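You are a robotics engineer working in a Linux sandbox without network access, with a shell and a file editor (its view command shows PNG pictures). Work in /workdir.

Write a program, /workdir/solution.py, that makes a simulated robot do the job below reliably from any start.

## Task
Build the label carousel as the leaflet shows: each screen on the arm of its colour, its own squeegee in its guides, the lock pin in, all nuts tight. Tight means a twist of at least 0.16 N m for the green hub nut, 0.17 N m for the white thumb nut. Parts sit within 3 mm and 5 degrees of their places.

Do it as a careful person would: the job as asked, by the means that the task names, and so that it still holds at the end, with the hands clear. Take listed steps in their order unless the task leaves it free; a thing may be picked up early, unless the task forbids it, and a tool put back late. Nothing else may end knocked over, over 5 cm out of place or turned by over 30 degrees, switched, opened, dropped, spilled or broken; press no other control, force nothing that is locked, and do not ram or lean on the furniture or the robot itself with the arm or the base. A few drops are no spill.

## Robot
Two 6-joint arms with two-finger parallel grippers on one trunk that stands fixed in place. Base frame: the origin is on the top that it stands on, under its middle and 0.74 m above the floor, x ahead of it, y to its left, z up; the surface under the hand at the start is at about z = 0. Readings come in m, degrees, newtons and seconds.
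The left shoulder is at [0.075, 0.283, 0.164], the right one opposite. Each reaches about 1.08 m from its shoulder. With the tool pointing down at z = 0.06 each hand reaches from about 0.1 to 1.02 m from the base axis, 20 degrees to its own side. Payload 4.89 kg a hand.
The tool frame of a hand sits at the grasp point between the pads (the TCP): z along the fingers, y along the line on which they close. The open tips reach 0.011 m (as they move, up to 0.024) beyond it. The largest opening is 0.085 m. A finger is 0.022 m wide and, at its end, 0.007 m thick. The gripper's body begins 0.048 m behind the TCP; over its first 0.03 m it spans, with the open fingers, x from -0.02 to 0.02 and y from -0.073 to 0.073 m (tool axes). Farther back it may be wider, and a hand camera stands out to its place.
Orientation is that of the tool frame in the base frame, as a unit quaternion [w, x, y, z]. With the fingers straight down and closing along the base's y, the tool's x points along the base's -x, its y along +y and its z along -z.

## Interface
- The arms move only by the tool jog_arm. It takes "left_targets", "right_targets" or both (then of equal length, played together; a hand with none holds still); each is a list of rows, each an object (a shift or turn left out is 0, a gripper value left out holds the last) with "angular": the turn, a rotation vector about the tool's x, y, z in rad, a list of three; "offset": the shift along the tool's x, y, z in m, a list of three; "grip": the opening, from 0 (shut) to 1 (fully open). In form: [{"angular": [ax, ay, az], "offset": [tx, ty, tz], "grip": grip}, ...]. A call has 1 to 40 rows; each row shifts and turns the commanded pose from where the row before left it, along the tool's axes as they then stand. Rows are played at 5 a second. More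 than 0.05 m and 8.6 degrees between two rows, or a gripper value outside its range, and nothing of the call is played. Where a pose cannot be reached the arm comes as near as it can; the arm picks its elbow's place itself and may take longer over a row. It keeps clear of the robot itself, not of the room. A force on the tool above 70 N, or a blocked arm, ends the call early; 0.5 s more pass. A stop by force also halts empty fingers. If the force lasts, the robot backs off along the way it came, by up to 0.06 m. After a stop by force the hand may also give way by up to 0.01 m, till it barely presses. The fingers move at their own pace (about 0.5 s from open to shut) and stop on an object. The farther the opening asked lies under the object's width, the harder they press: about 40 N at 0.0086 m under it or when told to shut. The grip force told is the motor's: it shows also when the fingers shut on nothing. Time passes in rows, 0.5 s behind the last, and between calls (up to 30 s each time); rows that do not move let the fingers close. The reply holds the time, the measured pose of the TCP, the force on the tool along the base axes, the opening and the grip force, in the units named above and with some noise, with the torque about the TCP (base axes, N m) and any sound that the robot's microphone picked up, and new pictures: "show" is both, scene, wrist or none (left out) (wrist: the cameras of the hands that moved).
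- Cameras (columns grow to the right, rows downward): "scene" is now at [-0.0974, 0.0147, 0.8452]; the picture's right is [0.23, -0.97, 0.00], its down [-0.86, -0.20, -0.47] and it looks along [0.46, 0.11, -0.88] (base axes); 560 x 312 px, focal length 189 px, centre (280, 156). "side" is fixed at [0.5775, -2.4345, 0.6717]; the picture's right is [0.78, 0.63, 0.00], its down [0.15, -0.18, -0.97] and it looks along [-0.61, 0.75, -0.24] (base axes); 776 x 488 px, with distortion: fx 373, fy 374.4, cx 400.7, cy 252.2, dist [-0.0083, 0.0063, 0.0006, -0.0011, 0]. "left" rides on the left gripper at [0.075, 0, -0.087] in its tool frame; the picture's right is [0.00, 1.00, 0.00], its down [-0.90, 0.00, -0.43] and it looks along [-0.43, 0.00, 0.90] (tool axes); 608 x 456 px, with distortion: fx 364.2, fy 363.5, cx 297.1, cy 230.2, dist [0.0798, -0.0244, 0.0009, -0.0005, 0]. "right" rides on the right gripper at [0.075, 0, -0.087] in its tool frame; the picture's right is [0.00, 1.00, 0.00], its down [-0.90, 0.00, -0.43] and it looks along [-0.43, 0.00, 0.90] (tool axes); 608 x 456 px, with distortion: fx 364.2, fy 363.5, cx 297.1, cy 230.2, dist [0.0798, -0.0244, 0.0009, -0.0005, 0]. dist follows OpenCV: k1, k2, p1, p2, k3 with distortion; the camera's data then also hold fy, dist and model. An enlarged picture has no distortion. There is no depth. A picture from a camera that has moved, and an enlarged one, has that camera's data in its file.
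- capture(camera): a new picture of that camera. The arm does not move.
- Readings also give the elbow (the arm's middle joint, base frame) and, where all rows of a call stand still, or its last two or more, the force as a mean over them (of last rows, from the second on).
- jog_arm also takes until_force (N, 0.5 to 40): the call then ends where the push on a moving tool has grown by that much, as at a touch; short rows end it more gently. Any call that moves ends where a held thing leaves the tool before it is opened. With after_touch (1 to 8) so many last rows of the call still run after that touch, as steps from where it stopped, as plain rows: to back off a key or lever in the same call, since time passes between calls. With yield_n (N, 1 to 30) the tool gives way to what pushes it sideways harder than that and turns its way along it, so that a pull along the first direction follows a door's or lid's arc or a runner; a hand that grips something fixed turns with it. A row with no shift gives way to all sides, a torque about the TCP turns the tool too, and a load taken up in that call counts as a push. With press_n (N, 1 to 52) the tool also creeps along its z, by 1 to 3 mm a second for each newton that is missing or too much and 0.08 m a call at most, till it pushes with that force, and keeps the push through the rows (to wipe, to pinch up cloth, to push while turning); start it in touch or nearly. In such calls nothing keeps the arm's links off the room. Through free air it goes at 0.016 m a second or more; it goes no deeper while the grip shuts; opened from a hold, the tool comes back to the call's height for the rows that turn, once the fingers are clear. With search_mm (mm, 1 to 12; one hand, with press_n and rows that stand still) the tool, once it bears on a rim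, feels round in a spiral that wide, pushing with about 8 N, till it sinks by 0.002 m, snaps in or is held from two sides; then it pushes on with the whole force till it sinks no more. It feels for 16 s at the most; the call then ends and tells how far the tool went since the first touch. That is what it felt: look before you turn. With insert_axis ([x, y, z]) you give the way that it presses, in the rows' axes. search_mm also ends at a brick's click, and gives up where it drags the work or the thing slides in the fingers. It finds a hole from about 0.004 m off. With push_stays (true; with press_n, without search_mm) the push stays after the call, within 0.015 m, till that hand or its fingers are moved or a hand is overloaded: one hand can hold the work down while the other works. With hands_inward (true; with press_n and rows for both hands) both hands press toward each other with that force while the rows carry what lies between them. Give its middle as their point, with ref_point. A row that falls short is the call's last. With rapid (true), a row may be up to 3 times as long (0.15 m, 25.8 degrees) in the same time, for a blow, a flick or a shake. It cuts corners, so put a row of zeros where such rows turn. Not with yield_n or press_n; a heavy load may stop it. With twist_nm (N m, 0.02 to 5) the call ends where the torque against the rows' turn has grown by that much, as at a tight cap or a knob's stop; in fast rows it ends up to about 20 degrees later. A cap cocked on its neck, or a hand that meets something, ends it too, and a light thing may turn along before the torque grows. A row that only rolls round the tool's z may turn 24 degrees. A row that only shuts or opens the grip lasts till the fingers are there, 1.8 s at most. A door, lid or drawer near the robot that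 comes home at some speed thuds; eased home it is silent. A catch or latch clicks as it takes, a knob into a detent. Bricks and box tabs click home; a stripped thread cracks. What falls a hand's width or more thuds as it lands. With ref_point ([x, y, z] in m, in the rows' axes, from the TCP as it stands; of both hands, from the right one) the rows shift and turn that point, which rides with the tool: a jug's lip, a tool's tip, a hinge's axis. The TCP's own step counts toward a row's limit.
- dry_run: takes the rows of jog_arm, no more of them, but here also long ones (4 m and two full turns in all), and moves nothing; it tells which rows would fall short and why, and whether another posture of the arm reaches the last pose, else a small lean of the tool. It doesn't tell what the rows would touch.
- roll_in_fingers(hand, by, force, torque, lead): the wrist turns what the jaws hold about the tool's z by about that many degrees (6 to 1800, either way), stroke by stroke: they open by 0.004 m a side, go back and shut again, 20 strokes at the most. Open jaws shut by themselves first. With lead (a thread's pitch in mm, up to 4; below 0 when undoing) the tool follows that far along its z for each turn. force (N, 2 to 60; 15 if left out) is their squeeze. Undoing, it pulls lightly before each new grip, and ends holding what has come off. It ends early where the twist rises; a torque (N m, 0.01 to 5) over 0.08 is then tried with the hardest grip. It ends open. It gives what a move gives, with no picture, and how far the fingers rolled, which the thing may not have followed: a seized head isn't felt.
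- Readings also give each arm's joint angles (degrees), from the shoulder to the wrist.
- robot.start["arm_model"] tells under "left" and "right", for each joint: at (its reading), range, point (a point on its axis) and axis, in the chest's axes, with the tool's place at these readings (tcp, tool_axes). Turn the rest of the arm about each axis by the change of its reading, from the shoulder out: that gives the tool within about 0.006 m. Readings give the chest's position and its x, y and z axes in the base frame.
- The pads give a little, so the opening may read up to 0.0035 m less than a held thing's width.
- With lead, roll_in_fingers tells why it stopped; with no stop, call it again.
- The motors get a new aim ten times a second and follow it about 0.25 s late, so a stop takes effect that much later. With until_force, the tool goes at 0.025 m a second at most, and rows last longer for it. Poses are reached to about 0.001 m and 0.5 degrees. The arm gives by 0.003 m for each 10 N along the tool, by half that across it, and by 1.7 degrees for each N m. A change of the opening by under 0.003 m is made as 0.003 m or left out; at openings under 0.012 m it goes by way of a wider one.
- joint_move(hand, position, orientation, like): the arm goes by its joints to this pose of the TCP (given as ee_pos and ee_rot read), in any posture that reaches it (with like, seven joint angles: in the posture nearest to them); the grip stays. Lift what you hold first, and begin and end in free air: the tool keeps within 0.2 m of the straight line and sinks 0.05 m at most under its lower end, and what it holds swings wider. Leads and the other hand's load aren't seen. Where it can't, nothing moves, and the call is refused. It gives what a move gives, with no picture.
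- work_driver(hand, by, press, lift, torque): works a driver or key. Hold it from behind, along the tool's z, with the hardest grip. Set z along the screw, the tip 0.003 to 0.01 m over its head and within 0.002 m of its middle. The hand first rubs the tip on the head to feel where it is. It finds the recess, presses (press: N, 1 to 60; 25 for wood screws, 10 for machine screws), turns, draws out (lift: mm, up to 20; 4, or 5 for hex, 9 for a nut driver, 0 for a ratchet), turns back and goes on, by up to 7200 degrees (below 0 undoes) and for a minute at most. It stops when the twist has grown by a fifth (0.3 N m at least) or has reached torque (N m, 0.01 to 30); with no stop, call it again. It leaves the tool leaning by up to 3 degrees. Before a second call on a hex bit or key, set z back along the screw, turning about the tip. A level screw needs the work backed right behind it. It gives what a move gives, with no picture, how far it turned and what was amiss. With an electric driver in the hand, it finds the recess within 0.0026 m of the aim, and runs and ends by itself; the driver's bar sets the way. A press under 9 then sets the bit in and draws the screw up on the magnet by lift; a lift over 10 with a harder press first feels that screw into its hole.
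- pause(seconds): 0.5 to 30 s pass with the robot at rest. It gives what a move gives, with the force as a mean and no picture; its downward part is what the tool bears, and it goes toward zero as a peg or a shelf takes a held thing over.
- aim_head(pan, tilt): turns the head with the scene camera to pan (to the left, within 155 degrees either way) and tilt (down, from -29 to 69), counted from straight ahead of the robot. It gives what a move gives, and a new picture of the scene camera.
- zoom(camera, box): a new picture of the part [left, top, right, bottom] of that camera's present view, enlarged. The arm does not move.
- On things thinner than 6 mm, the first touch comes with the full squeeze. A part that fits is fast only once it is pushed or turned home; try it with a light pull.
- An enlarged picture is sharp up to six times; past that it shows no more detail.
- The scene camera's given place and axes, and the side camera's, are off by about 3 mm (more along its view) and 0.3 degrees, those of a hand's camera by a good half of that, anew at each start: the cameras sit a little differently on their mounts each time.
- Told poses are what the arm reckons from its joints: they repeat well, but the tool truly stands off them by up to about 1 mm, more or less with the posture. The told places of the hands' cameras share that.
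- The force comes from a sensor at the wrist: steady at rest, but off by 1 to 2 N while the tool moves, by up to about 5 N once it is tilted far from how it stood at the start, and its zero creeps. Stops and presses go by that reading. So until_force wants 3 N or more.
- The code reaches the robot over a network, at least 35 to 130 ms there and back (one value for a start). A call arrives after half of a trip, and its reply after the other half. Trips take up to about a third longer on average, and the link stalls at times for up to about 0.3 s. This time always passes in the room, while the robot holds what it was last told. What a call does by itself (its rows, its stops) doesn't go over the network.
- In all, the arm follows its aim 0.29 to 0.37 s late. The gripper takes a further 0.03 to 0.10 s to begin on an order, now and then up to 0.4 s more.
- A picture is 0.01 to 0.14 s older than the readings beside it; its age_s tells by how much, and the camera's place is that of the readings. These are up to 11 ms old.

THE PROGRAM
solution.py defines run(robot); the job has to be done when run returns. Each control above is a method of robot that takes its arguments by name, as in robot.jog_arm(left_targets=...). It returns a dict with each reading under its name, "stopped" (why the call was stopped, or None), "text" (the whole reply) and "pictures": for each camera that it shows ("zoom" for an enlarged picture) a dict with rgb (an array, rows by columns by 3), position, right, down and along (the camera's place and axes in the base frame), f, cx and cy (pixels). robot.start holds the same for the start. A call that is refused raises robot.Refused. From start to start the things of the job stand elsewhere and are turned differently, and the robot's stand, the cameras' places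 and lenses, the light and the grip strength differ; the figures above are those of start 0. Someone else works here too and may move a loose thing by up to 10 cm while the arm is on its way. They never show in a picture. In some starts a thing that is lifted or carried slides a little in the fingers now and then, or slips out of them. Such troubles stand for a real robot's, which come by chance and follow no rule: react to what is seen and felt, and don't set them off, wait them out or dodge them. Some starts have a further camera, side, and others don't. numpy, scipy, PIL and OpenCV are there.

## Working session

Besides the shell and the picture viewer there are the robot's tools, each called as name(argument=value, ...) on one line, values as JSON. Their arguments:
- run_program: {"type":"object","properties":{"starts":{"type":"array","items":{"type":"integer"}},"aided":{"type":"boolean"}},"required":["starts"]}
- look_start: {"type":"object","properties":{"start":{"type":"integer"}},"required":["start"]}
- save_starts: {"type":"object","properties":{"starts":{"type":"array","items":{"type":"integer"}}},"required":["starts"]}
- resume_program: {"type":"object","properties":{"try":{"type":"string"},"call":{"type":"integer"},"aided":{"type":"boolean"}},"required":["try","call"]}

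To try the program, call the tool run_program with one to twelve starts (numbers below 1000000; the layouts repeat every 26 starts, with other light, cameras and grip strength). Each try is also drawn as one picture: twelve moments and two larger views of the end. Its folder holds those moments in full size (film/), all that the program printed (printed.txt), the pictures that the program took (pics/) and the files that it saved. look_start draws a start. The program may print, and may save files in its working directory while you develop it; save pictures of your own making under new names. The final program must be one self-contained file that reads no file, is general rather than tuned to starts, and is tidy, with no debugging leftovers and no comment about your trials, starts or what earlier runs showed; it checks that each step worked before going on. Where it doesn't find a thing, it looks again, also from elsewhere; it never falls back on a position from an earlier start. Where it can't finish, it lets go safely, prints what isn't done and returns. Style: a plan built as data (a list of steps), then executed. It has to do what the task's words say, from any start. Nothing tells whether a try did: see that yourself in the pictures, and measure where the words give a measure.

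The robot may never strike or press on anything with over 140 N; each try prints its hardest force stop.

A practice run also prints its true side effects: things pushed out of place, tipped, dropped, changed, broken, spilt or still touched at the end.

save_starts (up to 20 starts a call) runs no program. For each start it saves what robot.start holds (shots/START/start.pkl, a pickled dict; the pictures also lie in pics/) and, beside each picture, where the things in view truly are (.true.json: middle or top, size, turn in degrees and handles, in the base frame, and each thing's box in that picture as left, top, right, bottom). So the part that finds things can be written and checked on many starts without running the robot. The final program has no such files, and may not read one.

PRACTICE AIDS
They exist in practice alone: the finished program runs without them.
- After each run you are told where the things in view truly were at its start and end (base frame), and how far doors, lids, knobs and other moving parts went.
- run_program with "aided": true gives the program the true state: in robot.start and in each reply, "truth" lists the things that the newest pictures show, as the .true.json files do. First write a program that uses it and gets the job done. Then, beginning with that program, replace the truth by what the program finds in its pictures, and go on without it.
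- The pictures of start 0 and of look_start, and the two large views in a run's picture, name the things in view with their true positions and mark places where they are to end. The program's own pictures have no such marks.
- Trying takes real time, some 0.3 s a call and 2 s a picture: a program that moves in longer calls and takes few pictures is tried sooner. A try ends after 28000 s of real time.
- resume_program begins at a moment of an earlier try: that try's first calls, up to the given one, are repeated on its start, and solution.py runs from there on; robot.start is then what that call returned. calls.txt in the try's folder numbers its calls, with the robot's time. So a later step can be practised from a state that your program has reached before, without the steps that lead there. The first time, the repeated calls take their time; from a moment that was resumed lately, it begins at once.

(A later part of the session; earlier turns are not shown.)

```bash
cd /workdir && wc -l src/* && cat src/70_job*
```

```text
   102 src/00_head.py
   160 src/10_shapes.py
   140 src/15_kit.py
   264 src/20_arm.py
   164 src/30_vision.py
   150 src/35_find.py
   142 src/40_hands.py
   476 src/50_scene.py
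   173 src/60_ways.py
   153 src/65_carry.py
   557 src/70_job.py
    43 src/90_plan.py
  2524 total


# ---------------------------------------------------------------- making way for the carousel

PLAY = 2 * DEG  # so far the locked rotor can turn either way


def level(pose):
    return flat(pose[0, 3], pose[1, 3], yaw_of(pose), pose[2, 3])


def slid(before, after):
    """The level motion from one pose to another."""
    return flat(*after[:2, 3], yaw_of(after)) @ inverse(flat(*before[:2, 3], yaw_of(before)))


def usual_grasp(grasp):
    return grasp.cost < SPARE


def upright_grasp(grasp):
    return usual_grasp(grasp) and grasp.tool[2, 2] < -0.999


def suiting(step):
    """The test for a grasp with which a step's part can be mounted."""
    return upright_grasp if step.thread else usual_grasp


class Site(Carrier):
    """Knows where the parts belong, and keeps the way there free."""

    def __init__(self, robot, plan):
        super().__init__(robot, Counter(step.part for step in plan if step.part))
        self.plan = [step for step in plan if step.part and step.host]
        self.next_site = None  # where the base is about to go

    def part(self, name):
        return next(part for part in self.parts if part.name == name)

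    def loose(self):
        return [part for part in self.parts if not part.step]

    def mounted(self):
        return [part for part in self.parts if part.step]

    def remaining(self):
        return [step for step in self.plan if not any(step is part.step for part in self.parts)]

    def target(self, step):
        """Where a step's part belongs, by what is known of the part that it goes on."""
        host = next((part for part in self.mounted() if part.name == step.host), self.part("base"))
        pose, seat = host.pose if self.next_site is None else self.next_site, inverse(host.step.seat) @ step.seat
        x, y, _ = apply(pose, seat[:3, 3] * [1, 1, 0.5])
        return flat(x, y, yaw_of(pose @ seat), step.seat[2, 3])

    def goals(self, step):
        """The poses in which a step's part may be let go."""
        return [raised(self.target(step), step.short) @ spin for spin in turns(KINDS[step.part].symmetry)]

    def ghosts(self):
        """The parts that are still to be mounted, where they will be."""
        if not self.mounted():
            return []
        base = [] if self.next_site is None else [(BASE.shape, self.next_site)]
        return base + [(KINDS[step.part].shape, self.target(step)) for step in self.remaining()]

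    # ---- moving loose parts out of the way

    def move_away(self, part):
        """Lay a loose part down where it is in nobody's way and can be taken for its own step."""
        step = next(step for step in self.remaining() if step.part == part.name)
        self.set_aside(part, self.goals(step), suiting(step), self.ghosts())

    def uncover(self, part):
        """Where a loose part cannot be taken for its neighbours, move one of those away."""
        if self.takings(part, self.things(part)):
            return
        others = [other for other in self.loose() if other is not part and not other.racked]
        for other in sorted(others, key=lambda other: distances([(other.shape, other.pose)], part.middle))[:4]:
            if self.takings(part, self.things(part, other)) and self.takings(other, self.things(other)):
                return self.move_away(other)

    def make_room(self, step):
        """Move away the loose parts that could no longer be taken after a step."""
        ghost = [(KINDS[step.part].shape, self.target(step))]
        for part in self.loose():
            if part.name != step.part and not part.racked and distances(ghost, part.middle) < 0.2:
                staying = self.things(*self.loose())
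                if not self.takings(part, staying + ghost) and self.takings(part, staying):
                    self.uncover(part)
                    self.move_away(part)

    # ---- where the base should stand

    def leeway(self, site):
        """How far the finished carousel keeps from what is fixed, with its base at a site."""
        parts = [(BASE.shape, site)] + [(KINDS[step.part].shape, site @ step.seat) for step in self.plan]
        points = np.vstack([apply(pose, shape.skin(16 * MM)) for shape, pose in parts if shape.radius > 0.035])
        return distances(self.surroundings() + self.fixtures(), points).min()

    def hardship(self, site):
        """How awkward the worst step is with the base at a site; infinite if the carousel cannot be built."""
        built, worst = self.fixtures() + [(BASE.shape, site)], 0.0 if self.leeway(site) > 4 * MM else np.inf
        for step in itertools.takewhile(lambda _: worst < np.inf, self.plan):
            kind, seat = KINDS[step.part], site @ step.seat
            options = list(filter(suiting(step), grasps(kind.shape, kind.rests[0])))
            ways = self.usable(options, [raised(seat, step.short) @ spin for spin in turns(kind.symmetry)], built)
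            worst = max(worst, min((way[0] for way in ways), default=np.inf))
            built.append((kind.shape, seat))
        return worst

    def better_site(self, base):
        """A near site with room to spare, of those to which the base trails when it is drawn by its block."""
        pivot, middle = shift(-0.15), shift(*BASE.shape.middle)
        sites = [level(base.pose) @ pivot @ turn("z", swing * DEG) @ shift(ahead) @ inverse(pivot)
                 for swing in range(-30, 31, 5) for ahead in np.arange(-0.12, 0.22, 0.03)]
        sites = sorted((site for site in sites if self.leeway(site) > 18 * MM),
                       key=lambda site: apart(site @ middle, base.pose @ middle))[:10]
        costs = [self.hardship(site) + 0.05 * rank for rank, site in enumerate(sites)]
        if min(costs, default=np.inf) == np.inf:
            raise Trouble("there is no site with room for the carousel")
        return sites[int(np.argmin(costs))]

    def drag(self, base, site):
        """Slide the base over the bench by its block, after clearing its way."""
        self.next_site = site
        track = [(base.shape, pose) for pose in line(base.pose, site, 10 * MM)]
        for part in self.loose():
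            if distances(track, part.skin).min() < 12 * MM:
                self.uncover(part)
                self.move_away(part)
        self.next_site = None
        way = self.direct(base, [site], usual_grasp)
        if way is None:
            raise Trouble("the base cannot be reached")
        self.seize(way)
        way.arm.feel(site @ inverse(way.arm.load_pose), 4 * MM, 40)
        self.let_go(way.arm)
        self.remeasure(way.arm, base)

    # ---- keeping track of the carousel

    def follow(self, part, pose):
        """Take the carousel along with the base or the rotor, which has been seen at a pose."""
        motion, locked = slid(part.pose, pose), any(other.name == "lock pin" for other in self.mounted())
        together = part.name == "base" or (locked and abs(yaw_of(motion)) > 2 * PLAY)
        under = motion if together else shift(*(pose - part.pose)[:2, 3])
        for other in self.mounted():
            other.pose = (under if other.name in ("base", "platen", "lock pin") else motion) @ other.pose

    def find_carousel(self):
        """Look from high above for the carousel, by its large parts."""
        base, keys = self.part("base"), [part for part in self.mounted() if part.shape.radius > 0.07]
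        above = (aimed(base.pose[:3, 3], 0.5, heading * DEG, 20 * DEG) for heading in range(-135, 181, 45))
        self.adrift = True
        try:
            for view in self.overlook(above):
                for key in sorted(keys, key=lambda part: -part.step.seat[2, 3]):
                    rest, middle = on_ledge(key.rest, key.step.seat[2, 3]), key.middle[:2]
                    for pose in candidates(view, key.shape, rest, middle - 0.15, middle + 0.15, 4):
                        found = fit([view], key.shape, slid(key.pose, pose) @ key.pose, spread=TUMBLED)
                        if abs(yaw_of(slid(key.pose, found.pose))) < 60 * DEG and convincing(view, key.shape, found):
                            return self.follow(key, found.pose)
        finally:
            self.adrift = False


# ---------------------------------------------------------------- putting parts on the carousel

HOVER = 12 * MM  # a part waits this far above the first thing that it can touch
STROKES, LOOSE = 10, 0.9 * MM  # so many strokes at most run a nut down to this far above its seat
EASING = 100 * DEG  # a nut that is turned back this far no longer clamps
SEATED = np.array([3 * MM, 3 * MM, 0.5 * MM, 0.8 * DEG, 0.8 * DEG, 4 * DEG])
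PLACED = np.array([3 * MM, 3 * MM, 4 * MM, 2 * DEG, 2 * DEG, 5 * DEG])


def wall_grasps(screen):
    return [grasp for grasp in grasps(screen.shape, screen.rest) if abs(grasp.tool[1, 3] * grasp.tool[1, 1]) > 0.035]


def round_about(part, heading):
    """Poses of the tool from which its camera looks at a part, beginning at a heading."""
    return (aimed(part.middle, 0.25, heading + k * 70 * DEG, 12 * DEG) for k in range(5))


class Job(Site):
    """The skills that the plan's steps name."""

    def __init__(self, robot, plan):
        super().__init__(robot, plan)
        self.eased = set()  # the nuts that have been loosened for a while

    # ---- what all mounting has in common

    def astray(self, step):
        """The parts that an earlier try has left on a step's seat."""
        middle = apply(self.target(step), KINDS[step.part].shape.middle)
        return [part for part in self.at_hand(step) if norm(part.middle - middle) < 0.03]

    def check_seat(self, step):
        """A part that went missing over its seat may have fallen into place."""
        part = Part(step.part, raised(self.target(step), step.entry / 2 if step.thread else step.short))
        lost = step.part in self.missing() and self.last_seen is not None
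        if lost and norm((part.middle - self.last_seen)[:2]) < 0.06:
            for view in itertools.islice(self.overlook(round_about(part, 0), part.outline), 2):
                found = best_fit([view], part.shape, part.pose, PLACED, others=self.things())
                if convincing(view, part.shape, found, self.things()):
                    return self.parts.append(Part(step.part, found.pose))

    def fetch(self, step):
        """Get a step's part into a hand, with a grasp that will also do for mounting it; tell which arm."""
        for arm in self.arms:
            if arm.load and arm.offers > 0:
                self.check_hold(arm)
                return arm
        self.empty_hands(self.ghosts())
        self.check_seat(step)
        self.search(step)
        self.make_room(step)
        for _ in range(6):
            parts = self.astray(step) or self.at_hand(step)
            way = cheapest(filter(None, (self.direct(part, self.goals(step), suiting(step)) for part in parts)))
            if way:
                self.note("way", way)
                if step.thread and self.astray(step):
                    self.unscrew(way, step.thread[0])
                else:
                    self.take(way)
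                way.arm.offers = 2
                return way.arm
            part = max(parts, key=lambda part: bool(self.takings(part, self.things(part))))
            self.uncover(part)
            self.move_away(part)
        raise Trouble(f"the {step.part} cannot be brought to its place")

    def measure_host(self, host, views, seat):
        found = best_fit(views, host.shape, host.pose, SEATED, shift(*seat), self.things(host))
        self.note("host", found, host, views)
        if found.score < (0.45 if host.name == "base" else 0.6):  # the base's grey edges are faint
            self.find_carousel()
            raise Trouble(f"the {host.name} is not where it was")
        if host.shape not in SCREENS:  # these have play of their own
            self.follow(host, found.pose)
        host.pose = found.pose

    def line_up(self, arm, step):
        """Hover over the seat, measure the host and the load, and tell the tool's pose when the part is home."""
        part, host, goal = arm.load, self.part(step.host), self.place_for(arm, self.goals(step), self.things())
        arm.offers = 0 if goal is None else arm.offers - 1
        if goal is None:
            raise Trouble(f"the {part.name} cannot be mounted as it is held")
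        spin = inverse(raised(self.target(step), step.short)) @ goal
        hover = raised(self.target(step) @ spin @ inverse(arm.load_pose), step.entry + HOVER)
        seat = apply(goal, part.shape.middle * [0.4, 1, 0])
        outlook, views = self.outlook(arm, hover, host, seat), []
        self.travel(arm, outlook)
        self.check_hold(arm)
        if apart(outlook, hover) > MM:
            views.append(arm.look(around(seat, 0.06)))
            views[0].blockers.append((part.shape, arm.pose @ arm.load_pose))
            arm.glide(hover)
            self.check_hold(arm)
        views.append(arm.look(np.vstack([around(seat, 0.03), apply(arm.pose @ arm.load_pose, part.shape.surround)])))
        if not self.measure_load(arm, views[-1]):
            arm.offers = 0
            raise Trouble(f"the {part.name} has slid too far in the fingers")
        self.measure_host(host, views, seat)
        home = self.target(step) @ spin @ inverse(arm.load_pose)
        arm.settle(raised(home, step.entry + 3 * MM))
        return home

    def lower(self, arm, home, aim, enough):
        """Lower the load toward a height over home; where it catches higher than enough, let it find its way."""
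        for coaxing in ({"yield_n": 2}, {"search_mm": 3}, {"yield_n": 2}, None):
            arm.feel(raised(arm.pose, home[2, 3] + aim - arm.pose[2, 3]), 3 * MM, 5)
            self.note("lower", arm, home)
            self.check_hold(arm)
            if arm.pose[2, 3] - home[2, 3] < enough:
                return
            if coaxing:
                arm.press(8, [{}] * 3, **coaxing)
        arm.glide(raised(arm.pose, ABOVE), 10 * MM)
        raise Trouble(f"the {arm.load.name} does not go down")

    def choose(self, part, options, poses):
        """The best arm and grasp for a part on the carousel at one of some poses, and the tool's pose for that."""
        choices = self.usable(options, poses, self.things(part))
        if not choices:
            raise Trouble(f"the {part.name} cannot be reached")
        _, arm, grasp, pose = min(choices, key=lambda choice: choice[0] + 0.5 * self.parked(choice[1]))
        return arm, grasp, pose @ grasp.tool

    def push_home(self, part, step):
        """Press a part into its seat with the tips of the shut fingers; tell which arm did it."""
        tips = Grasp(shift(z=part.shape.high[2] + tip_reach(0)) @ POINTING_DOWN, 0)
        seated = raised(level(part.pose), step.seat[2, 3] - part.pose[2, 3])
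        arm, _, tool = self.choose(part, [tips], [seated @ spin for spin in turns(0)])
        self.spread(arm, 0)
        self.travel(arm, raised(tool, 18 * MM))
        arm.feel(tool, 3 * MM, 5)
        for force in (15, 30, 40, 50):
            arm.press(force, [{}] * 6)
            self.note("lower", arm, tool)
            if arm.pose[2, 3] - tool[2, 3] < 0.6 * MM and force > 15:
                break
        arm.glide(raised(tool, ABOVE))
        arm.grip(40 * MM)
        return arm

    def free_turn(self, arm, opening):
        """By what angles the empty hand can turn about its axis from where it stands, back and on."""
        angles = np.arange(-35, 36) * 10 * DEG
        postures = arm.joints - np.outer(angles, np.eye(6)[5]) * arm.chain.mirror[1]
        room = self.space(arm, [], opening).clearance(postures)
        blocked = (room < min(0.0, room[35]) - MM) | (np.abs(postures[:, 5]) > 168 * DEG)
        return angles[blocked & (angles < 0)].max() + 10 * DEG, angles[blocked & (angles > 0)].min() - 10 * DEG

    def run_down(self, arm, seat, pitch):
        """Turn the held nut nearly down its stud, in long strokes of the wrist; the fingers end open round it."""
        opening, askew = arm.grasp.width + 2 * GAP, untwist(arm.load_pose @ arm.grasp.tool)
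        height = (arm.pose @ arm.load_pose - seat)[2, 3]
        arm.load, askew = None, norm(askew[:2]) > 1.5 * MM or norm(askew[3:5]) > 2.5 * DEG
        for stroke in range(STROKES):
            wanted = 0.0 if askew and stroke == 0 else (height - LOOSE) / pitch * 2 * np.pi
            angle = np.clip(wanted, 0, self.free_turn(arm, opening)[1])
            stopped = arm.spin(angle, pitch, twist_nm=0.12)
            self.note("spin", angle / DEG, stopped, arm.moment, arm.force)
            height -= pitch * angle / (2 * np.pi)
            arm.grip(opening)
            over = shift(*seat[:3, 3] + (height + arm.grasp.tool[2, 3]) * UP)
            if lean_of(arm.pose @ POINTING_DOWN) > DEG:
                arm.glide(over @ turn("z", yaw_of(arm.pose) + np.pi) @ POINTING_DOWN, 5 * MM)
            back, on = self.free_turn(arm, opening)
            done = stopped or height < LOOSE + 0.1 * pitch or stroke == STROKES - 1
            arm.spin((back + on) / 2 if done else back)
            arm.glide(over @ turn("z", yaw_of(arm.pose) + np.pi) @ POINTING_DOWN)
            if done:
                return
            arm.grip(arm.grasp.width - 6 * MM)

    def tighten(self, arm, pitch, torque):
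        """Roll the nut between the open fingers until it resists with the torque, and rise; tell whether it did."""
        stops = (arm.roll(720, lead=pitch / MM, torque=torque)["stopped"] or "" for _ in range(4))
        tight = any("torque asked" in stop for stop in stops)
        arm.glide(raised(arm.pose, ABOVE), 20 * MM)
        return tight

    def unscrew(self, way, pitch):
        """Take a nut off its stud again."""
        self.seize(way)
        arm, width = way.arm, way.grasp.width
        for _ in range(3):
            arm.roll(-1800, lead=-pitch / MM, torque=0.5)
            if arm.opening < width + 2 * MM:  # the fingers stay shut on what has come off
                arm.grip(width - 10 * MM)
                arm.glide(raised(arm.pose, ABOVE), 15 * MM)
                return self.check_hold(arm)
        self.let_go(arm)
        raise Trouble(f"the {way.part.name} does not come off its stud")

    def confirm(self, arm, part, step):
        """Look at a part that has been let go, and count it as mounted if it is in its place."""
        target, others, body, seen = self.target(step), self.things(part), part.shape.solids[0].centre, False
        part.pose = supposed = raised(part.pose, target[2, 3] - part.pose[2, 3])
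        elsewhere = self.overlook(round_about(part, yaw_of(arm.pose)), part.outline)
        for view in itertools.chain([arm.look(part.outline)], itertools.islice(elsewhere, 2)):
            found = best_fit([view], part.shape, supposed, PLACED, others=others)
            self.note("placed", found, part, view, target)
            if found.score > 0.6 and found.count > 20:
                seen, part.pose, off = True, found.pose, apply(found.pose, body) - apply(target, body)
                if norm(off[:2]) < 4.5 * MM and abs(off[2]) < 3 * MM and lean_of(found.pose) < 6.5 * DEG:
                    part.pose, part.step = raised(found.pose, -off[2]), step
                    return
        if not seen:
            self.forget(part, "is not on the carousel")
        raise Trouble(f"the {part.name} does not sit in its place")

    # ---- taking the play out of the carousel

    def bearing(self, *parts):
        """Look from above how some parts lie, and tell how the rotor is turned, which the thumb nuts show."""
        nuts, base = [part for part in self.parts if part.name == "thumb nut"], self.part("base").pose
        above = [level(base) @ turn("z", heading * DEG) @ aimed([0.23 * distance, 0, 0.08], distance, 0, 20 * DEG)
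                 for distance in (0.45, 0.35) for heading in (45, -45, 135, -135, 0, 90, -90, 180)]
        for view in self.overlook(above, np.vstack([part.outline for part in (*parts, *nuts)])):
            seen = []
            for part in (*parts, *nuts):
                found = best_fit([view], part.shape, part.pose, others=self.things(part))
                if convincing(view, part.shape, found, self.things(part), expected=part.name == "base"):
                    part.pose = found.pose
                    seen.append(part)
            if set(parts) <= set(seen) and len(seen) >= len(parts) + 3:
                seats, places = np.transpose([(complex(*nut.step.seat[:2, 3]), complex(*nut.pose[:2, 3]))
                                              for nut in seen[len(parts):]])
                return np.angle(np.vdot(seats - seats.mean(), places))
        raise Trouble(f"the {parts[0].name} is not to be seen")

    def skew(self, screen):
        """By what angle a screen is off its arm."""
        rotor = self.bearing(screen)
        return wrap(yaw_of(screen.pose) - yaw_of(screen.step.seat) - rotor)

    def straddle(self, part, options, poses):
        """Bring open fingers round a part on the carousel; tell the arm and its grasp."""
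        arm, grasp, tool = self.choose(part, options, poses)
        self.spread(arm, grasp.width + 2 * GAP)
        self.travel(arm, raised(tool, 45 * MM))
        found = best_fit([arm.look(part.outline)], part.shape, part.pose, others=self.things(part))
        if found.score > 0.6:
            tool, part.pose = slid(part.pose, found.pose) @ tool, found.pose
        arm.glide(raised(tool, 25 * MM))
        if arm.feel(tool, 5 * MM, 5):
            arm.glide(raised(tool, ABOVE), 20 * MM)
            raise Trouble(f"the fingers do not get round the {part.name}")
        return arm, grasp

    def straddle_nut(self, nut):
        options = list(filter(upright_grasp, grasps(nut.shape, nut.rest)))
        return self.straddle(nut, options, alike(level(nut.pose), nut.rest))

    def ease(self, nut):
        arm, grasp = self.straddle_nut(nut)
        self.eased.add(nut)
        back, on = self.free_turn(arm, arm.opening)
        ahead = np.clip(back + EASING, 0, on)
        arm.spin(ahead)
        arm.grip(grasp.width - 10 * MM)
        arm.spin(max(back - ahead, -EASING), nut.step.thread[0])
        arm.grip(grasp.width + 2 * GAP)
        arm.glide(raised(arm.pose, ABOVE), 20 * MM)

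    def swing(self, screen, angle, pivot):
        """Take a screen by a side wall, and turn it about the point of its arm that lies so far out."""
        poses = [raised(screen.pose, 2 * MM) @ shift(x) for x in (-0.01, 0, 0.012)]
        arm, grasp = self.straddle(screen, wall_grasps(screen), poses)
        arm.grip(grasp.width - 6 * MM)
        motion = screen.pose @ shift(pivot) @ turn("z", angle) @ shift(-pivot) @ inverse(screen.pose)
        arm.feel(motion @ arm.pose, MM, 12)
        screen.pose = motion @ screen.pose
        arm.grip(grasp.width + 2 * GAP)
        arm.glide(raised(arm.pose, ABOVE), 20 * MM)

    # ---- the skills

    def get_ready(self, step):
        """Find the way about the room, check both cameras and look for the base."""
        left = self.arms[1]
        left.chain.low[0] = min(left.joints[0], 0) - 3 * DEG  # further out, its shoulder might meet the base's spindle
        if self.room is None:
            self.find_room()
        for arm in self.arms:
            if arm.mount is None:
                self.calibrate(arm)
        self.find_leaflet()
        self.survey(0.44, ["base"])
        left.chain.low[0] = -left.chain.high[0]

    def set_up(self, step):
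        """Leave the base where it stands or, if the carousel cannot be built there, slide it a little."""
        self.next_site = None
        self.empty_hands(self.ghosts())
        self.search(step)
        base = self.part("base")
        base.step = step
        if self.hardship(level(base.pose)) == np.inf:
            self.drag(base, self.better_site(base))
            if self.hardship(level(base.pose)) == np.inf:
                raise Trouble("there is not yet room round the base")

    def slide_on(self, step):
        arm = self.fetch(step)
        part, home = arm.load, self.line_up(arm, step)
        self.lower(arm, home, step.short or -2 * MM, step.short + 1.8 * MM)
        self.let_go(arm)
        self.confirm(arm, part, step)

    def lock(self, step):
        """Put the pin through the rotor, draw the rotor round by it until it is over the tube, and press it in."""
        self.check_seat(step)
        started = any(lean_of(pin.pose) < 15 * DEG for pin in self.astray(step))
        if not started or self.failures % 3 == 0:
            arm, rotor, base = self.fetch(step), self.part("rotor"), self.part("base")
            pin, home = arm.load, self.line_up(arm, step)
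            self.lower(arm, home, 12 * MM, 14 * MM)
            swing = level(rotor.pose) @ turn("z", yaw_of(base.pose) - yaw_of(rotor.pose)) @ inverse(level(rotor.pose))
            arm.glide(shift(*(swing @ home - home)[:3, 3]) @ arm.pose, MM)
            rotor.pose = swing @ rotor.pose
            self.lower(arm, home, step.short, 8.3 * MM)
            self.let_go(arm)
            pin.pose[:2, 3] = self.target(step)[:2, 3]
        pin = self.astray(step)[0]
        self.confirm(self.push_home(pin, step), pin, step)

    def screw_on(self, step):
        """Start a nut on its stud, run it down and tighten it."""
        arm, (pitch, torque) = self.fetch(step), step.thread
        nut, home = arm.load, self.line_up(arm, step)
        self.lower(arm, home, step.entry - 7 * MM, step.entry - 2 * MM)
        nut.pose = seat = self.target(step)
        self.run_down(arm, seat, pitch)
        tight = self.tighten(arm, pitch, torque)
        self.confirm(arm, nut, step)
        if not tight:
            nut.step = None
            raise Trouble(f"the {nut.name} does not become tight")
        host = self.part(step.host)
        host.pose = seat @ inverse(step.seat) @ host.step.seat  # the nut has drawn it level

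    def straighten(self, step):
        """A screen has play on its dowels: if its nut has dragged it round, ease that, swing it back and tighten."""
        screen = self.part(step.host)
        nut = next(part for part in self.mounted() if part.step.host == step.host)
        for _ in range(4 if self.failures < 3 else 0):
            skew = self.skew(screen)
            if abs(skew) < (0.6 if nut in self.eased else 1.1) * DEG:
                break
            if nut in self.eased:
                self.swing(screen, -1.2 * skew, 50 * MM)
            else:
                self.ease(nut)
        if nut in self.eased:
            if not self.tighten(self.straddle_nut(nut)[0], *nut.step.thread):
                raise Trouble(f"the {nut.name} does not become tight")
            self.eased.remove(nut)

    def centre(self, step):
        """The rotor has play on the lock pin: swing it, by a screen, until it stands in line with the base."""
        screens = [self.part(f"{colour} screen") for colour in COLOURS]
        screen = min(screens, key=lambda screen: min(
            (way[0] for way in self.usable(wall_grasps(screen), [screen.pose], self.things(screen))), default=np.inf))
        for _ in range(3 if self.failures < 3 else 0):
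            rotor = self.bearing(screen, self.part("base"))
            angle = wrap(yaw_of(self.part("base").pose) - rotor)
            self.note("centre", angle / DEG)
            if abs(angle) < 0.5 * DEG:
                break
            self.swing(screen, np.clip(angle, -PLAY, PLAY), 0.0)

    def withdraw(self, step):
        """Leave nothing in the hands, and take both arms away."""
        self.empty_hands([])
        for arm in sorted(self.arms, key=self.parked):
            self.park(arm)

    def attempt(self, step):
        """Carry out a step, and try it again where it goes wrong; tell whether it is done."""
        for self.failures in range(TRIES):
            try:
                step.skill(self, step)
                return True
            except (Trouble, self.arms[0].robot.Refused) as trouble:
                print(f"{describe(step)}: {trouble}")
        return False

    def note(self, *a):
        pass
```

```bash
cd /workdir && cat src/90_plan* src/65_carry*
```

```text
# ---------------------------------------------------------------- the plan

# The skill, the part, the part that it goes on, its seat in the base's frame, how far above the seat
# it first meets something, how far above the seat it is let go, and a nut's pitch and twist.
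Step = namedtuple("Step", "skill part host seat entry short thread", defaults=(None, None, np.eye(4), 0.0, 0.0, None))


def on_arm(colour, x, z):
    return turn("z", COLOURS.index(colour) * np.pi / 2) @ shift(x * MM, 0, z * MM)


PLAN = [
    Step(Job.get_ready),
    Step(Job.set_up, "base"),
    Step(Job.slide_on, "bearing ring", "base", shift(z=46 * MM), 48.5 * MM),
    Step(Job.slide_on, "platen", "base", shift(128 * MM, 0, 46 * MM), 10 * MM),
    Step(Job.slide_on, "rotor", "base", shift(z=54 * MM), 40.5 * MM),
    Step(Job.slide_on, "collar", "rotor", shift(z=74 * MM), 20.5 * MM),
    Step(Job.lock, "lock pin", "rotor", shift(LOCK * MM, LOCK * MM, 62 * MM), 19 * MM, 6 * MM),
    Step(Job.screw_on, "hub nut", "rotor", shift(z=82.5 * MM), 12 * MM, thread=(1.25 * MM, 0.24)),
    *(Step(Job.slide_on, f"{colour} screen", "rotor", on_arm(colour, 0, 62), 26 * MM) for colour in COLOURS),
    *(Step(Job.screw_on, "thumb nut", f"{colour} screen", on_arm(colour, 60, 78), 10 * MM, thread=(MM, 0.25))
      for colour in COLOURS),
    *(Step(Job.straighten, host=f"{colour} screen") for colour in COLOURS),
    *(Step(Job.slide_on, f"{colour} squeegee", f"{colour} screen", on_arm(colour, 160.5, 64), 26 * MM, MM)
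      for colour in COLOURS),
    Step(Job.centre),
]
LAST = Step(Job.withdraw)
TRIES = 12


def describe(step):
    words = [step.skill.__name__.replace("_", " "), step.part, step.host and f"({step.host})"]
    return " ".join(filter(None, words))


def run(robot):
    job = Job(robot, PLAN)
    undone = list(itertools.dropwhile(job.attempt, PLAN))
    if not job.attempt(LAST):
        undone.append(LAST)
    print("Not done: " + "; ".join(map(describe, undone)) if undone else "The carousel is built.")
# ---------------------------------------------------------------- taking parts up and laying them down

# How far a part may be from where it is thought to be, along and about x, y and z.
IN_HAND = np.array([2 * MM, 0.3 * MM, 1 * MM, 0.4 * DEG, 2 * DEG, 1 * DEG])
SLID = np.array([6 * MM, 0.5 * MM, 6 * MM, 1 * DEG, 10 * DEG, 5 * DEG])


class Carrier(Planner):
    """Moves parts about the bench."""

    def outlook(self, arm, pose, part, focus):
        """A pose near the given one from which the camera sees much of a part, most of all round the focus."""
        back = -unit(pose[:3, 0] * [1, 1, 0])
        poses = [shift(*along * back + across * pose[:3, 1] + up * UP) @ pose for along, across, up in (
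            (0, 0, 0), (0.04, 0, 0.01), (0.08, 0, 0.02), (0.12, 0, 0.03), (0.04, 0.07, 0.02), (0.04, -0.07, 0.02),
            (-0.04, 0, 0.03), (0, 0.11, 0.03), (0, -0.11, 0.03))]
        free = self.space(arm, self.things()).clear_lines(pose, poses, 6)
        merits = []
        for other in poses:
            view = arm.foresee(other)
            rows = part.shape.edges(apply(inverse(part.pose), view.eye))
            points = apply(part.pose, rows[:, :3])
            near = rows[:, 6] / (1 + (norm(points - focus) / 0.04) ** 2)
            merits.append(near @ view.sees(points, self.things(part)) / (1 + norm(other[:3, 3] - pose[:3, 3]) / 0.25))
        return poses[int(np.argmax(np.where(free, merits / (1 + self.whims(len(poses))), -1)))]

    def remeasure(self, arm, part):
        """Look closely at a loose part; tell how far it is from where it was thought to be."""
        view, others, before = arm.look(part.outline), self.things(part), part.outline
        found = self.locate(view, part, others)
        if not convincing(view, part.shape, found, others, expected=True):
            self.forget(part, "is not where it was")
        part.pose = found.pose
        return norm(part.outline - before).max()

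    def seize(self, way):
        """Look at a part from close by, come down on it and shut the fingers."""
        arm, part, grasp = way.arm, way.part, way.grasp
        part.pose = way.start
        self.spread(arm, grasp.width + 2 * GAP)
        above = backed(part.pose @ grasp.tool, ABOVE, grasp.slant)
        self.travel(arm, self.outlook(arm, above, part, apply(part.pose @ grasp.tool, 15 * MM * UP)))
        if self.remeasure(arm, part) > 8 * MM:
            raise Trouble(f"the {part.name} has moved")
        tool = part.pose @ grasp.tool
        arm.reach(line(arm.pose, above) + line(above, backed(tool, 30 * MM, grasp.slant)))
        if arm.feel(tool, 5 * MM, 6):
            arm.glide(above)
            self.forget_near(part)
            self.forget(part, "is not free to be taken")
        arm.settle(tool)
        arm.grip(grasp.width - 10 * MM)
        arm.load, arm.load_pose, arm.grasp, arm.offers = part, inverse(arm.pose) @ part.pose, grasp, 0
        self.check_hold(arm)

    def take(self, way):
        self.seize(way)
        arm, aside = way.arm, sidestep(way.part)
        if aside[:2, 3].any():
            arm.feel(aside @ raised(arm.pose, 2 * MM), 4 * MM, 10)
        arm.glide(backed(arm.pose, ABOVE, way.grasp.slant), 15 * MM)
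        self.check_hold(arm)

    def forget_near(self, part):
        """Something is in the way: give up what was known of the part's neighbours on the bench."""
        self.parts = [other for other in self.parts if other is part or other.step or other.racked
                      or norm(other.middle - part.middle) > 0.2]

    def check_hold(self, arm):
        """Make sure that the fingers stand as wide as the load is."""
        if not -4 * MM < arm.opening - arm.grasp.width < 2 * MM:
            part, arm.load = arm.load, None
            part.pose = arm.pose @ arm.load_pose
            if arm.opening > arm.grasp.width:
                arm.grip(arm.opening + 2 * GAP)
            self.fallen.add(part.name)
            self.forget(part, "is not in the fingers")

    def measure_load(self, arm, view):
        """Correct where the load is thought to be in the hand; tell whether the picture shows that."""
        part, pads = arm.load, arm.pose @ shift(z=15 * MM)
        found = fit([view], part.shape, arm.pose @ arm.load_pose, 2.5 * MM, IN_HAND, pads)
        if found.score < 0.85:
            wider = best_fit([view], part.shape, arm.pose @ arm.load_pose, SLID, pads)
            found = wider if wider.score > found.score + 0.08 else found
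        self.note("held", found, arm, view)
        if found.score > 0.5:
            arm.load_pose = inverse(arm.pose) @ found.pose
        view.blockers.append((part.shape, arm.pose @ arm.load_pose))
        return found.score > 0.5

    def let_go(self, arm):
        arm.load.pose = arm.pose @ arm.load_pose
        arm.load = None
        arm.grip(arm.grasp.width + 2 * GAP)
        arm.glide(raised(arm.pose, ABOVE), 20 * MM)

    def lay_down(self, arm, goal):
        """Set the load on the bench."""
        part = arm.load
        self.travel(arm, raised(goal @ inverse(arm.load_pose), 45 * MM))
        self.check_hold(arm)
        self.measure_load(arm, arm.look(apply(arm.pose @ arm.load_pose, part.shape.surround)))
        tool = goal @ inverse(arm.load_pose)
        arm.settle(raised(tool, 30 * MM))
        arm.feel(raised(tool, -3 * MM), 3 * MM, 5)
        self.let_go(arm)
        part.pose = goal
        self.remeasure(arm, part)

    def draw_out(self, part):
        """Set the shut fingers on a part that they cannot get round, and draw it to where they can."""
        way = next(filter(None, (cheapest(self.drawings(part, distance)) for distance in (0.035, 0.07))), None)
        if way is None:
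            self.forget(part, "cannot be reached")
        arm, tool, motion = way.arm, way.start @ way.grasp.tool, way.goal @ inverse(way.start)
        self.note("way", way)
        self.spread(arm, 0)
        self.travel(arm, backed(tool, 40 * MM, True))
        if arm.feel(backed(tool, -16 * MM, True), 4 * MM, 4):
            arm.press(6, arm.rows(line(arm.pose, motion @ arm.pose, 3 * MM)))
            part.pose = motion @ part.pose
        arm.glide(backed(arm.pose, ABOVE, True), 20 * MM)
        self.spread(arm, FULL_OPENING)
        self.remeasure(arm, part)

    def set_aside(self, part, goals, suits, ghosts):
        """Move a part to where it can be taken to its goal and stays clear of the ghosts; turn it over if need be."""
        ways = (self.detour(part, rest, goals, suits, ghosts) for rest in (part.rest.then, part.rest) if rest)
        way = next(filter(None, ways), None)
        if way is None:
            return self.draw_out(part)
        self.note("way", way)
        self.take(way)
        self.lay_down(way.arm, way.goal)

    def place_for(self, arm, poses, obstacles):
        """The pose, of those given, to which the arm can best bring its load; None if there is none."""
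        costs = self.table(arm, [arm.grasp], poses, obstacles)[0]
        return poses[costs.argmin()] if np.isfinite(costs.min()) else None

    def empty_hands(self, ghosts):
        """Lay down whatever is held: on a free spot or, a part that cannot stand there, back where it was."""
        for arm in self.arms:
            if arm.load:
                self.check_hold(arm)
                part, obstacles = arm.load, self.things() + ghosts
                goals = (self.place_for(arm, [same for pose in poses for same in alike(pose, part.rest)], obstacles)
                         for poses in self.spots(part.shape, part.rest, obstacles))
                goal = part.pose if part.racked else next((g for g in goals if g is not None), None)
                if goal is None:
                    raise Trouble(f"there is no place to lay the {part.name} down")
                self.lay_down(arm, goal)
```

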